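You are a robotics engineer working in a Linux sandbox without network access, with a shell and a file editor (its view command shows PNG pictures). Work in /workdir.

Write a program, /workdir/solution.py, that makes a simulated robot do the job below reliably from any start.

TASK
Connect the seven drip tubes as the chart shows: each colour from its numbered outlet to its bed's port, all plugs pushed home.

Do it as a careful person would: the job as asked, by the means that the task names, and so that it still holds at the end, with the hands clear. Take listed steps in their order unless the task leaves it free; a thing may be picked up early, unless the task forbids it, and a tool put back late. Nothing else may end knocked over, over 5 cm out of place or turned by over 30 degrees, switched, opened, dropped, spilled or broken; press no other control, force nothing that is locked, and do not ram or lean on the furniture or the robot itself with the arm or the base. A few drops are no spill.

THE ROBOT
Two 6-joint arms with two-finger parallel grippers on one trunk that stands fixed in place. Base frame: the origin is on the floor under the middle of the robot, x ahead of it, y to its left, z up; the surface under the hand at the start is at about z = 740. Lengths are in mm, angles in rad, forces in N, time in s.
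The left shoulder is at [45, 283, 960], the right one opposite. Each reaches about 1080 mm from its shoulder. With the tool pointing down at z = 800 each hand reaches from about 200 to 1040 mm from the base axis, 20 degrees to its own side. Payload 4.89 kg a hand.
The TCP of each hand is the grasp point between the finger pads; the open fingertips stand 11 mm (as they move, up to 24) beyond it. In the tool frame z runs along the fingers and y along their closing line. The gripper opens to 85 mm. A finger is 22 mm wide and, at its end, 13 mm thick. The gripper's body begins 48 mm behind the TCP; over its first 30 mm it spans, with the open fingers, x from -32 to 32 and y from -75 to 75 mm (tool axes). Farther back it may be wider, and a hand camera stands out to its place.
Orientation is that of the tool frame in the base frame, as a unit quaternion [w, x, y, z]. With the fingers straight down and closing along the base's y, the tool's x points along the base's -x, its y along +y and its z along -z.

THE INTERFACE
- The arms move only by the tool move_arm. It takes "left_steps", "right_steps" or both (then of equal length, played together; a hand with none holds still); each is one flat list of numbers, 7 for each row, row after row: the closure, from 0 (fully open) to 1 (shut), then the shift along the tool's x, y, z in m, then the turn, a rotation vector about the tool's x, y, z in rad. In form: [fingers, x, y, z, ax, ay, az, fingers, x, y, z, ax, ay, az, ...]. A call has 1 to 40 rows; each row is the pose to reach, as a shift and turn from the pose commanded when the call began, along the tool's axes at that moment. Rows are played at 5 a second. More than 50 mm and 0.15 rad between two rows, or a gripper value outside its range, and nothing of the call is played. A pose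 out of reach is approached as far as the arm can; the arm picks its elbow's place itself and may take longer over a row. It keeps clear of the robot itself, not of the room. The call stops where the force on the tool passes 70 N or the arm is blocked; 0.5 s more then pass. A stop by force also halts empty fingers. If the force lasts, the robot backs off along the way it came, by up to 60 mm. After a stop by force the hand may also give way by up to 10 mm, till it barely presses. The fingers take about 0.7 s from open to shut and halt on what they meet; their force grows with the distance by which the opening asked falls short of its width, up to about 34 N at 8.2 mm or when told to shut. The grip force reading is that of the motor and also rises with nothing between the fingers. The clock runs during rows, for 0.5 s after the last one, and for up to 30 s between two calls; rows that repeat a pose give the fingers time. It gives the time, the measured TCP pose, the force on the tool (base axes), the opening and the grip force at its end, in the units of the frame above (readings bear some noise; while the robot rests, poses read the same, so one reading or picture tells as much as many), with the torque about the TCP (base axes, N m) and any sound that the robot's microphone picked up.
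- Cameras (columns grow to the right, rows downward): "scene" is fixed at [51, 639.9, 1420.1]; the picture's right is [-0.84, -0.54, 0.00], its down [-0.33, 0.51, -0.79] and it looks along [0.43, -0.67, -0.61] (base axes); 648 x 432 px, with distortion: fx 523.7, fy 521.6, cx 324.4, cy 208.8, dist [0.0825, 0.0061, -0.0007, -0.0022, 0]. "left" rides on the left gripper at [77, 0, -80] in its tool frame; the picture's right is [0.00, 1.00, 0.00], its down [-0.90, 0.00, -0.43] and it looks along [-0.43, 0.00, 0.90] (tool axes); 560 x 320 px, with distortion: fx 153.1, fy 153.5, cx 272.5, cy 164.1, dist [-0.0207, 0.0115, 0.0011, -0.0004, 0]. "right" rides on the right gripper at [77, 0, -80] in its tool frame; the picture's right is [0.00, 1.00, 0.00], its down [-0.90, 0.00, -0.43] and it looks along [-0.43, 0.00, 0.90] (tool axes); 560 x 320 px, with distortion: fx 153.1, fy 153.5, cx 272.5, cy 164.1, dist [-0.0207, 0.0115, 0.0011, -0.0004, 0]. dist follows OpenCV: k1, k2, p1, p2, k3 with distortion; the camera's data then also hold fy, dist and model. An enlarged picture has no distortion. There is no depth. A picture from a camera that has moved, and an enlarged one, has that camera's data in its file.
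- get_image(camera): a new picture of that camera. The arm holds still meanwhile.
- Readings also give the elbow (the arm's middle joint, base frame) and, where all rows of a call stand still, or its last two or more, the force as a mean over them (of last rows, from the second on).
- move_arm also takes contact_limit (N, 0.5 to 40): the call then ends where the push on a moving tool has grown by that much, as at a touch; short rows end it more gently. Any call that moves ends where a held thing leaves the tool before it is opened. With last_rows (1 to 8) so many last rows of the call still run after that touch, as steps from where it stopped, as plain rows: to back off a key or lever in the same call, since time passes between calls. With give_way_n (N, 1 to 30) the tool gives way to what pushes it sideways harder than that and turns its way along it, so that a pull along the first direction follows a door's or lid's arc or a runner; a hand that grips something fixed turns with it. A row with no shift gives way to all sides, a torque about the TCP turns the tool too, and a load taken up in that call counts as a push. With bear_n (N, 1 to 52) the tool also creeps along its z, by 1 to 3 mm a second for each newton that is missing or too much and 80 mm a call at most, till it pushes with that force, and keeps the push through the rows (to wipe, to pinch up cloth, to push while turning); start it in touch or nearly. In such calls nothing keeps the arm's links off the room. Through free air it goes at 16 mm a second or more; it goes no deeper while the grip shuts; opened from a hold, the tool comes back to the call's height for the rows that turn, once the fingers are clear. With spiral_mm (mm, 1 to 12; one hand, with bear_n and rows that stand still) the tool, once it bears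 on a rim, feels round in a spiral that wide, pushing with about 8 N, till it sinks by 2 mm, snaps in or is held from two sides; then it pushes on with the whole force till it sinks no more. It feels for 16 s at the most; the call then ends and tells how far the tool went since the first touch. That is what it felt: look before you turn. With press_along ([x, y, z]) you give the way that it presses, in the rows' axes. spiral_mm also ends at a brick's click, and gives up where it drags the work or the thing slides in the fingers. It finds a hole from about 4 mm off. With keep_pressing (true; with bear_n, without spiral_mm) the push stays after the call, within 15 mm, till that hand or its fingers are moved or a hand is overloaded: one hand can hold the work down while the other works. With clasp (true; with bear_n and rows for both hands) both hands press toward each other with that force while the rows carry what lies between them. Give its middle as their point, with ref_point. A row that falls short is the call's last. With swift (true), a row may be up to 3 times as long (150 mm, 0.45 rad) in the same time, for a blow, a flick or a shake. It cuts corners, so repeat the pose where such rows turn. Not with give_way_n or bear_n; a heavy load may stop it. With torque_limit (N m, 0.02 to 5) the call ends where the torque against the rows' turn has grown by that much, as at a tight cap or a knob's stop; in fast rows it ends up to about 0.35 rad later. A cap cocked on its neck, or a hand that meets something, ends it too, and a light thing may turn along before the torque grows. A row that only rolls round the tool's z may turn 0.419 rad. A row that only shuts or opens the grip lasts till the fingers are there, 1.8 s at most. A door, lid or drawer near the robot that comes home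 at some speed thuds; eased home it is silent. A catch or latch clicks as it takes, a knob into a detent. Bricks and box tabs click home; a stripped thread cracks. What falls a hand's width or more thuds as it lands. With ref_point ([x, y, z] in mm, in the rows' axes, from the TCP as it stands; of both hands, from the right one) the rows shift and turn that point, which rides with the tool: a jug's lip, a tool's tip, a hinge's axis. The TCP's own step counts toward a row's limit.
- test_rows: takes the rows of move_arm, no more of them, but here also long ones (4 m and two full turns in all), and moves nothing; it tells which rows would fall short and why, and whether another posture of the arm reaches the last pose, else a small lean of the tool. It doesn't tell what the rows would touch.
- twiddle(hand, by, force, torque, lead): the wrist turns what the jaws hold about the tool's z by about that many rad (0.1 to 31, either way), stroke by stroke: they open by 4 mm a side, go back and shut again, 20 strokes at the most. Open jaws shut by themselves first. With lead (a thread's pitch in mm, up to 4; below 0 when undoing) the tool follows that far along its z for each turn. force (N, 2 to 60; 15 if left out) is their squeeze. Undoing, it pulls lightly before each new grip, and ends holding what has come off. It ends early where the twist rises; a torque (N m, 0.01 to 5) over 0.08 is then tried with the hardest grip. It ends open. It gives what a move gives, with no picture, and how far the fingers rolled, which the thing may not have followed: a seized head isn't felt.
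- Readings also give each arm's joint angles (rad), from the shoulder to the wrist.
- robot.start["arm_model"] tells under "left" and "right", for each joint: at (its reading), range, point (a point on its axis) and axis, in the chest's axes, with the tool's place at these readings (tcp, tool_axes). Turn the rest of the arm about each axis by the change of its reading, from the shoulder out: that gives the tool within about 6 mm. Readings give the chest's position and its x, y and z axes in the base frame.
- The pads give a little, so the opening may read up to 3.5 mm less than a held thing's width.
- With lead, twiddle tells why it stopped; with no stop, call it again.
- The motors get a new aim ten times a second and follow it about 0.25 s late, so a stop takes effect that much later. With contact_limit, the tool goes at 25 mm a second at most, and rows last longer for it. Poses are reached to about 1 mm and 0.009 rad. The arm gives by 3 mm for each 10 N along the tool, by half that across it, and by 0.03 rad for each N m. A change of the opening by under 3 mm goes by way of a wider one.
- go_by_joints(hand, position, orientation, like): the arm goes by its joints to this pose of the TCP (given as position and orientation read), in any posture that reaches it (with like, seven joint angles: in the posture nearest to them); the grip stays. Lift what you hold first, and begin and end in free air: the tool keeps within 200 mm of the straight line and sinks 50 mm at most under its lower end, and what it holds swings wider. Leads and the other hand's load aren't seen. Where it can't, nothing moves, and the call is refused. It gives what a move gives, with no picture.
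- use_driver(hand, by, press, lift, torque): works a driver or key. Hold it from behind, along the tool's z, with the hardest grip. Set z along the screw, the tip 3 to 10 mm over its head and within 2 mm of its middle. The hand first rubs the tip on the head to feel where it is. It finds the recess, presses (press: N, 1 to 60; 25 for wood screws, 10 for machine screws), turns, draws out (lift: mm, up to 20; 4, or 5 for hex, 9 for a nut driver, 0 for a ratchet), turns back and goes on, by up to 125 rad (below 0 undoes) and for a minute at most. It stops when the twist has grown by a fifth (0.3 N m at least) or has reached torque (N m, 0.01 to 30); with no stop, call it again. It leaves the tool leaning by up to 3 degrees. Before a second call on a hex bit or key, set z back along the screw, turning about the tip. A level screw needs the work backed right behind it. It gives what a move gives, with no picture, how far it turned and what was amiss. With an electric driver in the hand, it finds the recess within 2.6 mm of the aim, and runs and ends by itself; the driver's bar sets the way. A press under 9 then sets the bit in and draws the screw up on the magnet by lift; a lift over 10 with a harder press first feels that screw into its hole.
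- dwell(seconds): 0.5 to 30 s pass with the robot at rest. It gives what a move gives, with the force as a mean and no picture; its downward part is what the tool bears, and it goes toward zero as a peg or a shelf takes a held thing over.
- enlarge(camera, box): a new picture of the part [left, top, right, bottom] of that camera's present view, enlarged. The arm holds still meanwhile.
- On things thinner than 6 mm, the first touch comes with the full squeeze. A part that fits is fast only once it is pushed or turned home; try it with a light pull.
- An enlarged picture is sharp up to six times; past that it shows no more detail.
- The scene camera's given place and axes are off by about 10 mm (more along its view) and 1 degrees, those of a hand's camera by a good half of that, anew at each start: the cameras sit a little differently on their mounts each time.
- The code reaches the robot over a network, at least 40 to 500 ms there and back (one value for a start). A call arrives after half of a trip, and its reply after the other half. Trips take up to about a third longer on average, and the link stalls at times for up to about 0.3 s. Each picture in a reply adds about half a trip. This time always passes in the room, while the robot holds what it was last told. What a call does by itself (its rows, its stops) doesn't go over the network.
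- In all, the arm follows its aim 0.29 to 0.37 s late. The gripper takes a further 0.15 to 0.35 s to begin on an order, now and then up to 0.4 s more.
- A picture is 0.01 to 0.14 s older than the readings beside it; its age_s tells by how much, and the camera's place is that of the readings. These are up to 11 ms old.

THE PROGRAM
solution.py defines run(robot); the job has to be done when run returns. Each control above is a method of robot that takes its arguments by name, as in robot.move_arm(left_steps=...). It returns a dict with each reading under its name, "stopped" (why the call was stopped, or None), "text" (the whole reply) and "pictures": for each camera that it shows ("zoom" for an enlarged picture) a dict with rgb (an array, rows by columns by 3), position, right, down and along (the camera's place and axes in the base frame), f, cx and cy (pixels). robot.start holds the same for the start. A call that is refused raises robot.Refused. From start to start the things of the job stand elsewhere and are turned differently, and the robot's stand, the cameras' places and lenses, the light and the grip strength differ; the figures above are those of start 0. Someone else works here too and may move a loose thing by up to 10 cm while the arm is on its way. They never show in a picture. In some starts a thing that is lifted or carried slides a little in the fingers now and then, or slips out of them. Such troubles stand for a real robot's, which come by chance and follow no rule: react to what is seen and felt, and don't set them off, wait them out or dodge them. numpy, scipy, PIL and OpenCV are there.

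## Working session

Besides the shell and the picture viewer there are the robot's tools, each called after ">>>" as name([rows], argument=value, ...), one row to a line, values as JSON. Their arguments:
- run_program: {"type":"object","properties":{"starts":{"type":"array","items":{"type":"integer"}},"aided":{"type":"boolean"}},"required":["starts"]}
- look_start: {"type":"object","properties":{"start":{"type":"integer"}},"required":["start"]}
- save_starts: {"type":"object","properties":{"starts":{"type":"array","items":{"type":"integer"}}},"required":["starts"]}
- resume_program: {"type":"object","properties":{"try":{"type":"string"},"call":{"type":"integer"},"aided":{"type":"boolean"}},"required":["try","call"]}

Start 0 reads:
clock: 0.0
left_position: [567.2, 229.7, 1105.6]
left_orientation: [0.0, 0.0, 1.0, 0.0]
left_ft_force: [0.4, 0.0, -0.2]
left_moment: [0.0, -0.02, 0.01]
left_opening: 85.3
left_finger_force: 0.1
left_joint angles: [0.108, 0.082, 0.0, 1.581, 1.663, 1.571, 0.108]
left_elbow: [90.6, 410.6, 1381.8]
right_position: [593.5, -214.4, 1037.4]
right_orientation: [0.0, 0.0, 1.0, 0.0]
right_ft_force: [0.0, 0.6, 1.2]
right_moment: [0.02, -0.02, -0.01]
right_opening: 85.4
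right_finger_force: 0.1
right_joint angles: [0.131, 0.18, 0.0, 1.644, 1.826, 1.571, 0.131]
right_elbow: [134.2, -404.1, 1376.9]
chest position: [-0.2, -0.0, 959.9]
chest axes: [[1.0, 0.0, 0.0], [0.0, 1.0, 0.0], [0.0, 0.0, 1.0]]
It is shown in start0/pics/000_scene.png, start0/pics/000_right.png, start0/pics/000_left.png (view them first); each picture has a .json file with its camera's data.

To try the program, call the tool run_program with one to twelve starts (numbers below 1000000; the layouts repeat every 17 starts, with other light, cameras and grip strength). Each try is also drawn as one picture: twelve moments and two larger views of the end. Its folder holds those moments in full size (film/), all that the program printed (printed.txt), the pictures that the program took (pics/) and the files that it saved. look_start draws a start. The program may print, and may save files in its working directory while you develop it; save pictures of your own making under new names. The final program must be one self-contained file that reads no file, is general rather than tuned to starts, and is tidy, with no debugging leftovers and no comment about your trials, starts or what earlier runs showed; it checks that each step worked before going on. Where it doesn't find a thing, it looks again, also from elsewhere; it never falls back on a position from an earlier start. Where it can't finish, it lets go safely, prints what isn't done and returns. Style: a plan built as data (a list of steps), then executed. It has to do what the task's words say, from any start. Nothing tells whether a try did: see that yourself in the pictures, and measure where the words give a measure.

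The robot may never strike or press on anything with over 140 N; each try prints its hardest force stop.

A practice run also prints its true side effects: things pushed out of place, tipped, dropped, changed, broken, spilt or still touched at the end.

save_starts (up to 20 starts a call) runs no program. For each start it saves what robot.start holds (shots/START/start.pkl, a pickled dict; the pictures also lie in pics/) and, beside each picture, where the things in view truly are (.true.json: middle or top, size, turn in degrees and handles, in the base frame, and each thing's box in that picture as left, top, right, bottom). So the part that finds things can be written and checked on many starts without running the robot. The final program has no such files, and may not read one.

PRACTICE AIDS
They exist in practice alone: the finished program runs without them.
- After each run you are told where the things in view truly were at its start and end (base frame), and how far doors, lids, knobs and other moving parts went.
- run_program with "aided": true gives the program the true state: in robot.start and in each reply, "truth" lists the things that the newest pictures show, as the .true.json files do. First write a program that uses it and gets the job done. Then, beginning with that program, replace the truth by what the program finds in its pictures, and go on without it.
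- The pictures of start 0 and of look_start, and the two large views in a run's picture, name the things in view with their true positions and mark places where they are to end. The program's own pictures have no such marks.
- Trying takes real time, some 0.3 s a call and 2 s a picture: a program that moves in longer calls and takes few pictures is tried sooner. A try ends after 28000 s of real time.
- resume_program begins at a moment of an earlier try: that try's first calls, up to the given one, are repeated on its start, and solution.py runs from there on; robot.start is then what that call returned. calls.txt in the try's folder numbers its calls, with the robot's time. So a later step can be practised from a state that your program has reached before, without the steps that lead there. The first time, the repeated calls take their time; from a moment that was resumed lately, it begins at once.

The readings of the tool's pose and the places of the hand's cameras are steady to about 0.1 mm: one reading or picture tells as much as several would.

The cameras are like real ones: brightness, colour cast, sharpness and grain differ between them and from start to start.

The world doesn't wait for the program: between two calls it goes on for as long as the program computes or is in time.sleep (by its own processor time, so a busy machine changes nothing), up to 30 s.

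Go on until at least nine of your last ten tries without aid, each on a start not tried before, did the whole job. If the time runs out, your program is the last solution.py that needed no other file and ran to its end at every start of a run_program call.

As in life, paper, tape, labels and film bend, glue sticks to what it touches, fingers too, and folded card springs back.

```bash
cd /workdir; ls -laR . | head -50; cat start0/pics/*.json
```

```text
.:
total 16
drwxr-xr-x  4 agent agent 4096 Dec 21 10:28 .
drwxr-xr-x 22 root  root  4096 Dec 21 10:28 ..
drwxr-xr-x  2 agent agent 4096 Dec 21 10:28 pics
drwxr-xr-x  3 agent agent 4096 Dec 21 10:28 start0

./pics:
total 8
drwxr-xr-x 2 agent agent 4096 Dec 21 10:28 .
drwxr-xr-x 4 agent agent 4096 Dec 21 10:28 ..

./start0:
total 12
drwxr-xr-x 3 agent agent 4096 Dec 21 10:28 .
drwxr-xr-x 4 agent agent 4096 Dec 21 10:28 ..
drwxr-xr-x 2 agent agent 4096 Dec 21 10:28 pics

./start0/pics:
total 1028
drwxr-xr-x 2 agent agent   4096 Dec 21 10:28 .
drwxr-xr-x 3 agent agent   4096 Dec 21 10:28 ..
-rw-r--r-- 1 agent agent    272 Jan  1  1970 000_left.json
-rw-r--r-- 1 agent agent 281477 Jan  1  1970 000_left.png
-rw-r--r-- 1 agent agent    273 Jan  1  1970 000_right.json
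-rw-r--r-- 1 agent agent 279399 Jan  1  1970 000_right.png
-rw-r--r-- 1 agent agent    275 Jan  1  1970 000_scene.json
-rw-r--r-- 1 agent agent 463689 Jan  1  1970 000_scene.png
{"position": [490.7, 229.7, 1185.5], "right": [0.0001, 1.0, 0.0003], "down": [0.9021, -0.0001, 0.4317], "along": [0.4317, 0.0002, -0.9021], "f": 153.1, "cx": 272.5, "cy": 164.1, "fy": 153.5, "dist": [-0.0207, 0.0115, 0.0011, -0.0004, 0], "model": "radial", "age_s": 0.082}{"position": [516.8, -215.2, 1116.1], "right": [0.0004, 1.0, 0.0008], "down": [0.9023, -0.0007, 0.4312], "along": [0.4312, 0.0006, -0.9023], "f": 153.1, "cx": 272.5, "cy": 164.1, "fy": 153.5, "dist": [-0.0207, 0.0115, 0.0011, -0.0004, 0], "model": "radial", "age_s": 0.087}{"position": [51.0, 639.9, 1420.1], "right": [-0.8401, -0.5424, 0.0], "down": [-0.3296, 0.5104, -0.7943], "along": [0.4308, -0.6672, -0.6076], "f": 523.7, "cx": 324.4, "cy": 208.8, "fy": 521.6, "dist": [0.0825, 0.0061, -0.0007, -0.0022, 0], "model": "radial", "age_s": 0.091}
```

View /workdir/start0/pics/000_scene.png

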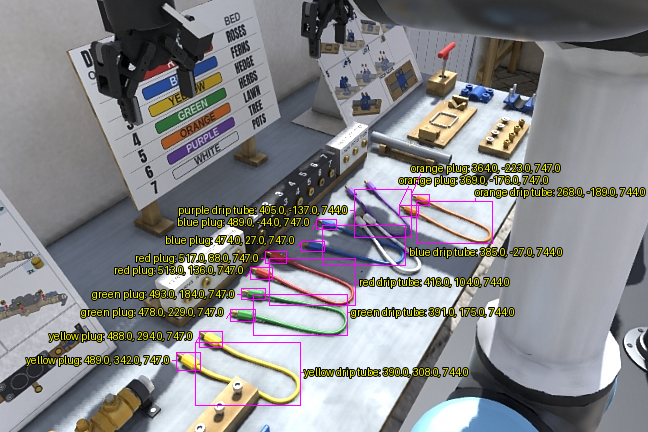

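View /workdir/start0/pics/000_right.png

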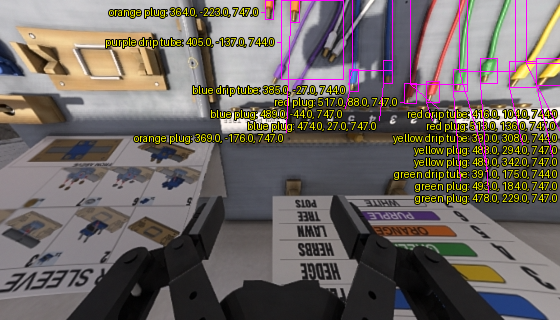

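View /workdir/start0/pics/000_left.png

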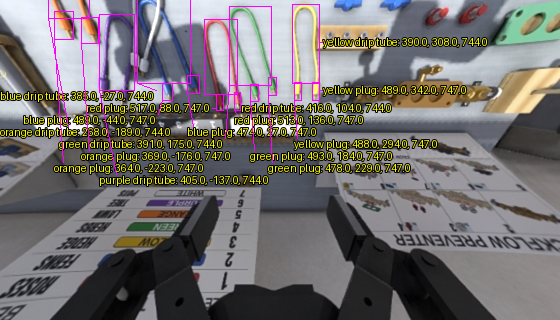

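>>> save_starts(starts=[0,1,2,3,4,5,6,7,8,9,10,11,12,13,14,15,16])

```text
shots/0: start.pkl, pics/000_scene.true.json, pics/000_right.true.json, pics/000_left.true.json
shots/1: start.pkl, pics/000_scene.true.json, pics/000_right.true.json, pics/000_left.true.json
shots/2: start.pkl, pics/000_scene.true.json, pics/000_right.true.json, pics/000_left.true.json
shots/3: start.pkl, pics/000_scene.true.json, pics/000_right.true.json, pics/000_left.true.json
shots/4: start.pkl, pics/000_scene.true.json, pics/000_right.true.json, pics/000_left.true.json
shots/5: start.pkl, pics/000_scene.true.json, pics/000_right.true.json, pics/000_left.true.json
shots/6: start.pkl, pics/000_scene.true.json, pics/000_right.true.json, pics/000_left.true.json
shots/7: start.pkl, pics/000_scene.true.json, pics/000_right.true.json, pics/000_left.true.json
shots/8: start.pkl, pics/000_scene.true.json, pics/000_right.true.json, pics/000_left.true.json
shots/9: start.pkl, pics/000_scene.true.json, pics/000_right.true.json, pics/000_left.true.json
shots/10: start.pkl, pics/000_scene.true.json, pics/000_right.true.json, pics/000_left.true.json
shots/11: start.pkl, pics/000_scene.true.json, pics/000_right.true.json, pics/000_left.true.json
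shots/12: start.pkl, pics/000_scene.true.json, pics/000_right.true.json, pics/000_left.true.json
shots/13: start.pkl, pics/000_scene.true.json, pics/000_right.true.json, pics/000_left.true.json
shots/14: start.pkl, pics/000_scene.true.json, pics/000_right.true.json, pics/000_left.true.json
shots/15: start.pkl, pics/000_scene.true.json, pics/000_right.true.json, pics/000_left.true.json
shots/16: start.pkl, pics/000_scene.true.json, pics/000_right.true.json, pics/000_left.true.json
```

>>> look_start(start=1)

```text
clock: 0.0
left_position: [604.7, 227.6, 1112.1]
left_orientation: [0.0, 0.0, 1.0, 0.0]
left_ft_force: [0.3, 0.2, -0.2]
left_moment: [0.01, 0.02, 0.0]
left_opening: 85.2
left_finger_force: 0.0
left_joint angles: [0.105, 0.168, 0.0, 1.466, 1.634, 1.571, 0.105]
left_elbow: [128.7, 404.4, 1377.9]
right_position: [564.1, -222.0, 1097.4]
right_orientation: [0.0, 0.0, 1.0, 0.0]
right_ft_force: [0.3, 0.2, -0.1]
right_moment: [-0.04, 0.02, 0.0]
right_opening: 85.3
right_finger_force: 0.1
right_joint angles: [0.124, 0.084, 0.0, 1.6, 1.684, 1.571, 0.124]
right_elbow: [94.4, -407.6, 1382.9]
chest position: [0.1, 0.1, 960.0]
chest axes: [[1.0, 0.0, 0.0], [0.0, 1.0, 0.0], [0.0, 0.0, 1.0]]
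pictures: runs/002_start1/pics/000_scene.png, runs/002_start1/pics/000_right.png, runs/002_start1/pics/000_left.png
```

```bash
cd /workdir; ls shots/0 shots/0/pics; cat shots/0/pics/000_scene.true.json; echo; cat shots/0/pics/000_left.true.json; python3 -c "
import pickle
d=pickle.load(open('shots/0/start.pkl','rb'))
for k,v in d.items():
    if k!='pictures': print(k,':',v)
for k,v in d['pictures'].items():
    print(k,{a:(b if a!='rgb' else b.shape) for a,b in v.items()})
"; nproc; free -g; python3 -V; pip list 2>/dev/null
```

```text
shots/0:
pics
start.pkl

shots/0/pics:
000_left.json
000_left.png
000_left.true.json
000_right.json
000_right.png
000_right.true.json
000_scene.json
000_scene.png
000_scene.true.json
{"time_s": 0.0, "things": [{"name": "red drip tube", "centre": [416.0, 104.0, 744.0], "corners": [[351.0, 116.0, 743.0], [354.0, 82.0, 743.0], [496.0, 86.0, 747.0], [492.0, 134.0, 747.0]], "top_z": 747.0, "box": [269, 258, 355, 305]}, {"name": "red plug", "centre": [517.0, 88.0, 747.0], "size": [14.0, 14.0, 41.0], "yaw": -85.0, "tilt": 90, "foot_top_z": [740.0, 754.0], "box": [265, 251, 286, 263]}, {"name": "red plug", "centre": [513.0, 136.0, 747.0], "size": [14.0, 14.0, 41.0], "yaw": -85.0, "tilt": 90, "foot_top_z": [740.0, 754.0], "box": [250, 267, 272, 279]}, {"name": "blue drip tube", "centre": [385.0, -27.0, 744.0], "corners": [[319.0, -24.0, 743.0], [326.0, -56.0, 743.0], [469.0, -46.0, 747.0], [454.0, 21.0, 747.0]], "top_z": 747.0, "box": [322, 225, 405, 265]}, {"name": "blue plug", "centre": [489.0, -44.0, 747.0], "size": [14.0, 14.0, 41.0], "yaw": -85.0, "tilt": 90, "foot_top_z": [740.0, 754.0], "box": [316, 219, 336, 229]}, {"name": "blue plug", "centre": [474.0, 27.0, 747.0], "size": [14.0, 14.0, 41.0], "yaw": -74.0, "tilt": 90, "foot_top_z": [740.0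, 754.0], "box": [301, 241, 324, 251]}, {"name": "yellow drip tube", "centre": [390.0, 308.0, 744.0], "corners": [[323.0, 311.0, 743.0], [333.0, 280.0, 743.0], [468.0, 294.0, 747.0], [468.0, 342.0, 747.0]], "top_z": 747.0, "box": [195, 342, 300, 405]}, {"name": "yellow plug", "centre": [488.0, 294.0, 747.0], "size": [14.0, 14.0, 41.0], "yaw": -91.0, "tilt": 90, "foot_top_z": [740.0, 754.0], "box": [199, 331, 222, 347]}, {"name": "yellow plug", "centre": [489.0, 342.0, 747.0], "size": [14.0, 14.0, 41.0], "yaw": -91.0, "tilt": 90, "foot_top_z": [740.0, 754.0], "box": [176, 352, 200, 370]}, {"name": "green drip tube", "centre": [391.0, 175.0, 744.0], "corners": [[326.0, 171.0, 743.0], [336.0, 139.0, 743.0], [473.0, 177.0, 747.0], [458.0, 223.0, 747.0]], "top_z": 747.0, "box": [253, 294, 347, 335]}, {"name": "green plug", "centre": [493.0, 184.0, 747.0], "size": [14.0, 14.0, 41.0], "yaw": -71.0, "tilt": 90, "foot_top_z": [740.0, 754.0], "box": [241, 288, 265, 299]}, {"name": "green plug", "centre": [478.0, 229.0, 747.0], "size": [14.0, 14.0, 41.0], "yaw": -72.0, "tilt": 90, "foot_top_z": [740.0, 754.0], "box": [230, 309, 255, 321]}, {"name": "orange drip tube", "centre": [268.0, -189.0, 744.0], "corners": [[204.0, -199.0, 743.0], [344.0, -221.0, 747.0], [349.0, -173.0, 747.0], [207.0, -166.0, 743.0]], "top_z": 747.0, "box": [416, 201, 492, 243]}, {"name": "orange plug", "centre": [369.0, -176.0, 747.0], "size": [14.0, 14.0, 41.0], "yaw": -96.0, "tilt": 90, "foot_top_z": [740.0, 754.0], "box": [399, 205, 418, 216]}, {"name": "orange plug", "centre": [364.0, -223.0, 747.0], "size": [14.0, 14.0, 41.0], "yaw": -96.0, "tilt": 90, "foot_top_z": [740.0, 754.0], "box": [411, 194, 429, 205]}, {"name": "purple drip tube", "centre": [405.0, -137.0, 744.0], "corners": [[342.0, -119.0, 743.0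], [460.0, -197.0, 747.0], [485.0, -157.0, 747.0], [359.0, -91.0, 743.0]], "top_z": 747.0, "box": [354, 189, 411, 237]}]}
{"time_s": 0.0, "things": [{"name": "red drip tube", "centre": [416.0, 104.0, 744.0], "corners": [[351.0, 116.0, 743.0], [354.0, 82.0, 743.0], [496.0, 86.0, 747.0], [492.0, 134.0, 747.0]], "top_z": 747.0, "box": [204, 19, 237, 94]}, {"name": "red plug", "centre": [517.0, 88.0, 747.0], "size": [14.0, 14.0, 41.0], "yaw": -85.0, "tilt": 90, "foot_top_z": [740.0, 754.0], "box": [216, 94, 223, 110]}, {"name": "red plug", "centre": [513.0, 136.0, 747.0], "size": [14.0, 14.0, 41.0], "yaw": -85.0, "tilt": 90, "foot_top_z": [740.0, 754.0], "box": [234, 92, 240, 110]}, {"name": "blue drip tube", "centre": [385.0, -27.0, 744.0], "corners": [[319.0, -24.0, 743.0], [326.0, -56.0, 743.0], [469.0, -46.0, 747.0], [454.0, 21.0, 747.0]], "top_z": 747.0, "box": [137, -1, 190, 83]}, {"name": "blue plug", "centre": [489.0, -44.0, 747.0], "size": [14.0, 14.0, 41.0], "yaw": -85.0, "tilt": 90, "foot_top_z": [740.0, 754.0], "box": [162, 83, 172, 100]}, {"name": "blue plug", "centre": [474.0, 27.0, 747.0], "size": [14.0, 14.0, 41.0], "yaw": -74.0, "tilt": 90, "foot_top_z": [740.0, 754.0], "box": [187, 75, 199, 93]}, {"name": "yellow drip tube", "centre": [390.0, 308.0, 744.0], "corners": [[323.0, 311.0, 743.0], [333.0, 280.0, 743.0], [468.0, 294.0, 747.0], [468.0, 342.0, 747.0]], "top_z": 747.0, "box": [292, 4, 319, 83]}, {"name": "yellow plug", "centre": [488.0, 294.0, 747.0], "size": [14.0, 14.0, 41.0], "yaw": -91.0, "tilt": 90, "foot_top_z": [740.0, 754.0], "box": [294, 82, 301, 100]}, {"name": "yellow plug", "centre": [489.0, 342.0, 747.0], "size": [14.0, 14.0, 41.0], "yaw": -91.0, "tilt": 90, "foot_top_z": [740.0, 754.0], "box": [312, 82, 319, 100]}, {"name": "green drip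 tube", "centre": [391.0, 175.0, 744.0], "corners": [[326.0, 171.0, 743.0], [336.0, 139.0, 743.0], [473.0, 177.0, 747.0], [458.0, 223.0, 747.0]], "top_z": 747.0, "box": [229, 6, 271, 85]}, {"name": "green plug", "centre": [493.0, 184.0, 747.0], "size": [14.0, 14.0, 41.0], "yaw": -71.0, "tilt": 90, "foot_top_z": [740.0, 754.0], "box": [250, 84, 258, 101]}, {"name": "green plug", "centre": [478.0, 229.0, 747.0], "size": [14.0, 14.0, 41.0], "yaw": -72.0, "tilt": 90, "foot_top_z": [740.0, 754.0], "box": [268, 77, 276, 95]}, {"name": "orange drip tube", "centre": [268.0, -189.0, 744.0], "corners": [[204.0, -199.0, 743.0], [344.0, -221.0, 747.0], [349.0, -173.0, 747.0], [207.0, -166.0, 743.0]], "top_z": 747.0, "box": [48, -9, 89, 18]}, {"name": "orange plug", "centre": [369.0, -176.0, 747.0], "size": [14.0, 14.0, 41.0], "yaw": -96.0, "tilt": 90, "foot_top_z": [740.0, 754.0], "box": [81, 17, 98, 43]}, {"name": "orange plug", "centre": [364.0, -223.0, 747.0], "size": [14.0, 14.0, 41.0], "yaw": -96.0, "tilt": 90, "foot_top_z": [740.0, 754.0], "box": [54, 11, 73, 39]}, {"name": "purple drip tube", "centre": [405.0, -137.0, 744.0], "corners": [[342.0, -119.0, 743.0], [460.0, -197.0, 747.0], [485.0, -157.0, 747.0], [359.0, -91.0, 743.0]], "top_z": 747.0, "box": [99, 14, 134, 90]}]}stopped : None
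text : clock: 0.0
left_position: [567.2, 229.7, 1105.6]
left_orientation: [0.0, 0.0, 1.0, 0.0]
left_ft_force: [0.4, 0.0, -0.2]
left_moment: [0.0, -0.02, 0.01]
left_opening: 85.3
left_finger_force: 0.1
left_joint angles: [0.108, 0.082, 0.0, 1.581, 1.663, 1.571, 0.108]
left_elbow: [90.6, 410.6, 1381.8]
right_position: [593.5, -214.4, 1037.4]
right_orientation: [0.0, 0.0, 1.0, 0.0]
right_ft_force: [0.0, 0.6, 1.2]
right_moment: [0.02, -0.02, -0.01]
right_opening: 85.4
right_finger_force: 0.1
right_joint angles: [0.131, 0.18, 0.0, 1.644, 1.826, 1.571, 0.131]
right_elbow: [134.2, -404.1, 1376.9]
chest position: [-0.2, -0.0, 959.9]
chest axes: [[1.0, 0.0, 0.0], [0.0, 1.0, 0.0], [0.0, 0.0, 1.0]]
clock : 0.0
left_position : [567.2, 229.7, 1105.6]
left_orientation : [0.0, 0.0, 1.0, 0.0]
left_ft_force : [0.4, 0.0, -0.2]
left_moment : [0.0, -0.02, 0.01]
left_opening : 85.3
left_finger_force : 0.1
left_joint angles : [0.108, 0.082, 0.0, 1.581, 1.663, 1.571, 0.108]
left_elbow : [90.6, 410.6, 1381.8]
right_position : [593.5, -214.4, 1037.4]
right_orientation : [0.0, 0.0, 1.0, 0.0]
right_ft_force : [0.0, 0.6, 1.2]
right_moment : [0.02, -0.02, -0.01]
right_opening : 85.4
right_finger_force : 0.1
right_joint angles : [0.131, 0.18, 0.0, 1.644, 1.826, 1.571, 0.131]
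right_elbow : [134.2, -404.1, 1376.9]
chest position : [-0.2, -0.0, 959.9]
chest axes : [[1.0, 0.0, 0.0], [0.0, 1.0, 0.0], [0.0, 0.0, 1.0]]
arm_model : {'left': {'at': [0.10873, 0.08151, 0.0, 1.58127, 1.66312, 1.57045, 0.10908], 'range': [[-2.96706, 2.96706], [-1.65806, 1.95477], [0.0, 0.0], [0.03491, 2.86234], [-1.15192, 4.76475], [-2.96706, 2.96706], [-3.05433, 3.05433]], 'point': [[60.0, 420.0, 0.0], [45.0, 282.8, 0.0], [45.0, 282.8, 0.0], [93.6, 409.3, 423.6], [481.7, 366.9, 387.6], [467.9, 240.7, 387.6], [567.3, 229.8, 287.6]], 'axis': [[0.0, 0.0, -1.0], [0.1085, 0.9941, 0.0], [0.0, 0.0, 0.0], [0.1085, 0.9941, 0.0], [-0.1085, -0.9941, 0.0], [0.9941, -0.1085, 0.0003], [-0.0003, 0.0003, 1.0]], 'slides': [False, False, False, False, False, False, False], 'tcp': [567.4, 229.7, 145.6], 'tool_axes': [[-1.0, -0.0002, -0.0003], [-0.0002, 1.0, -0.0003], [0.0003, -0.0003, -1.0]]}, 'right': {'at': [0.13107, 0.18064, 0.0, 1.64427, 1.82492, 1.5708, 0.13107], 'range': [[-2.96706, 2.96706], [-1.65806, 1.95477], [0.0, 0.0], [0.03491, 2.86234], [-1.15192, 4.76475], [-2.96706, 2.96706], [-3.05433, 3.05433]], 'point': [[60.0, -420.0, 0.0], [42.0, -283.2, 0.0], [42.0, -283.2, 0.0], [134.8, -403.1, 418.1], [510.9, -353.5, 319.5], [494.3, -227.6, 319.5], [593.5, -214.5, 219.5]], 'axis': [[0.0, 0.0, 1.0], [-0.1307, 0.9914, 0.0], [0.0, 0.0, 0.0], [-0.1307, 0.9914, 0.0], [0.1307, -0.9914, 0.0], [-0.9914, -0.1307, 0.0], [0.0, 0.0, -1.0]], 'slides': [False, False, False, False, False, False, False], 'tcp': [593.5, -214.5, 77.5], 'tool_axes': [[-1.0, 0.0, 0.0], [0.0, 1.0, 0.0], [0.0, 0.0, -1.0]]}}
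scene {'position': array([  51. ,  639.9, 1420.1]), 'right': array([-0.8401, -0.5424,  0.    ]), 'down': array([-0.3296,  0.5104, -0.7943]), 'along': array([ 0.4308, -0.6672, -0.6076]), 'f': 523.7, 'cx': 324.4, 'cy': 208.8, 'fy': 521.6, 'dist': array([ 0.0825,  0.0061, -0.0007, -0.0022,  0.    ]), 'model': 'radial', 'age_s': 0.091, 'rgb': (432, 648, 3)}
right {'position': array([ 516.8, -215.2, 1116.1]), 'right': array([4.e-04, 1.e+00, 8.e-04]), 'down': array([ 9.023e-01, -7.000e-04,  4.312e-01]), 'along': array([ 4.312e-01,  6.000e-04, -9.023e-01]), 'f': 153.1, 'cx': 272.5, 'cy': 164.1, 'fy': 153.5, 'dist': array([-0.0207,  0.0115,  0.0011, -0.0004,  0.    ]), 'model': 'radial', 'age_s': 0.087, 'rgb': (320, 560, 3)}
left {'position': array([ 490.7,  229.7, 1185.5]), 'right': array([1.e-04, 1.e+00, 3.e-04]), 'down': array([ 9.021e-01, -1.000e-04,  4.317e-01]), 'along': array([ 4.317e-01,  2.000e-04, -9.021e-01]), 'f': 153.1, 'cx': 272.5, 'cy': 164.1, 'fy': 153.5, 'dist': array([-0.0207,  0.0115,  0.0011, -0.0004,  0.    ]), 'model': 'radial', 'age_s': 0.082, 'rgb': (320, 560, 3)}
2
               total        used        free      shared  buff/cache   available
Mem:               3           0           3           0           0           3
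Swap:              0           0           0
Python 3.13.15
```

View /workdir/runs/002_start1/pics/000_scene.png

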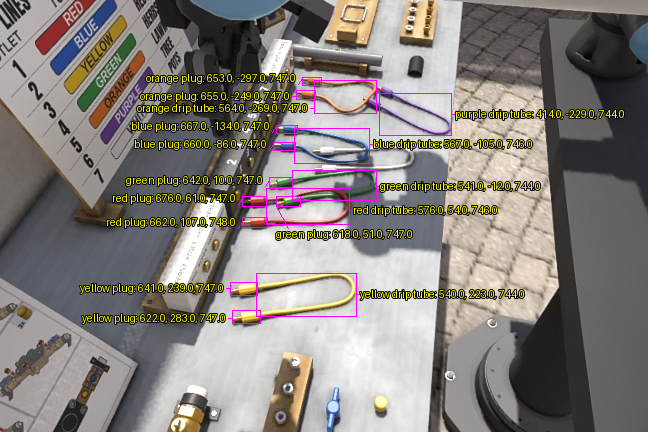

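```bash
cd /workdir; mkdir -p v; cat > montage.py <<'E'
import pickle,sys,numpy as np
from PIL import Image
def load(s): return pickle.load(open(f'shots/{s}/start.pkl','rb'))
if __name__=='__main__':
    for g,ss in enumerate([range(0,6),range(6,12),range(12,17)]):
        W=Image.new('RGB',(648*3,432*2))
        for i,s in enumerate(ss):
            W.paste(Image.fromarray(load(s)['pictures']['scene']['rgb']),((i%3)*648,(i//3)*432))
        W.save(f'v/scenes{g}.png')
    Image.fromarray(load(0)['pictures']['scene']['rgb']).resize((648*3,432*3),Image.BICUBIC).save('v/s0.png')
E
python3 montage.py; python3 -c "import cv2,scipy,numpy,PIL;print(cv2.__version__,scipy.__version__,numpy.__version__,PIL.__version__)"; fc-list | head -20; python3 -c "import matplotlib" ; python3 -c "import numba"; which gcc
```

```text
4.12.0 1.16.1 2.3.5 12.3.0bash: fc-list: command not found
Traceback (most recent call last):
  File "<string>", line 1, in <module>
    import matplotlib
ModuleNotFoundError: No module named 'matplotlib'
Traceback (most recent call last):
  File "<string>", line 1, in <module>
    import numba
ModuleNotFoundError: No module named 'numba'
which: no gcc in (/usr/local/sbin:/usr/local/bin:/usr/sbin:/usr/bin:/sbin:/bin)
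```

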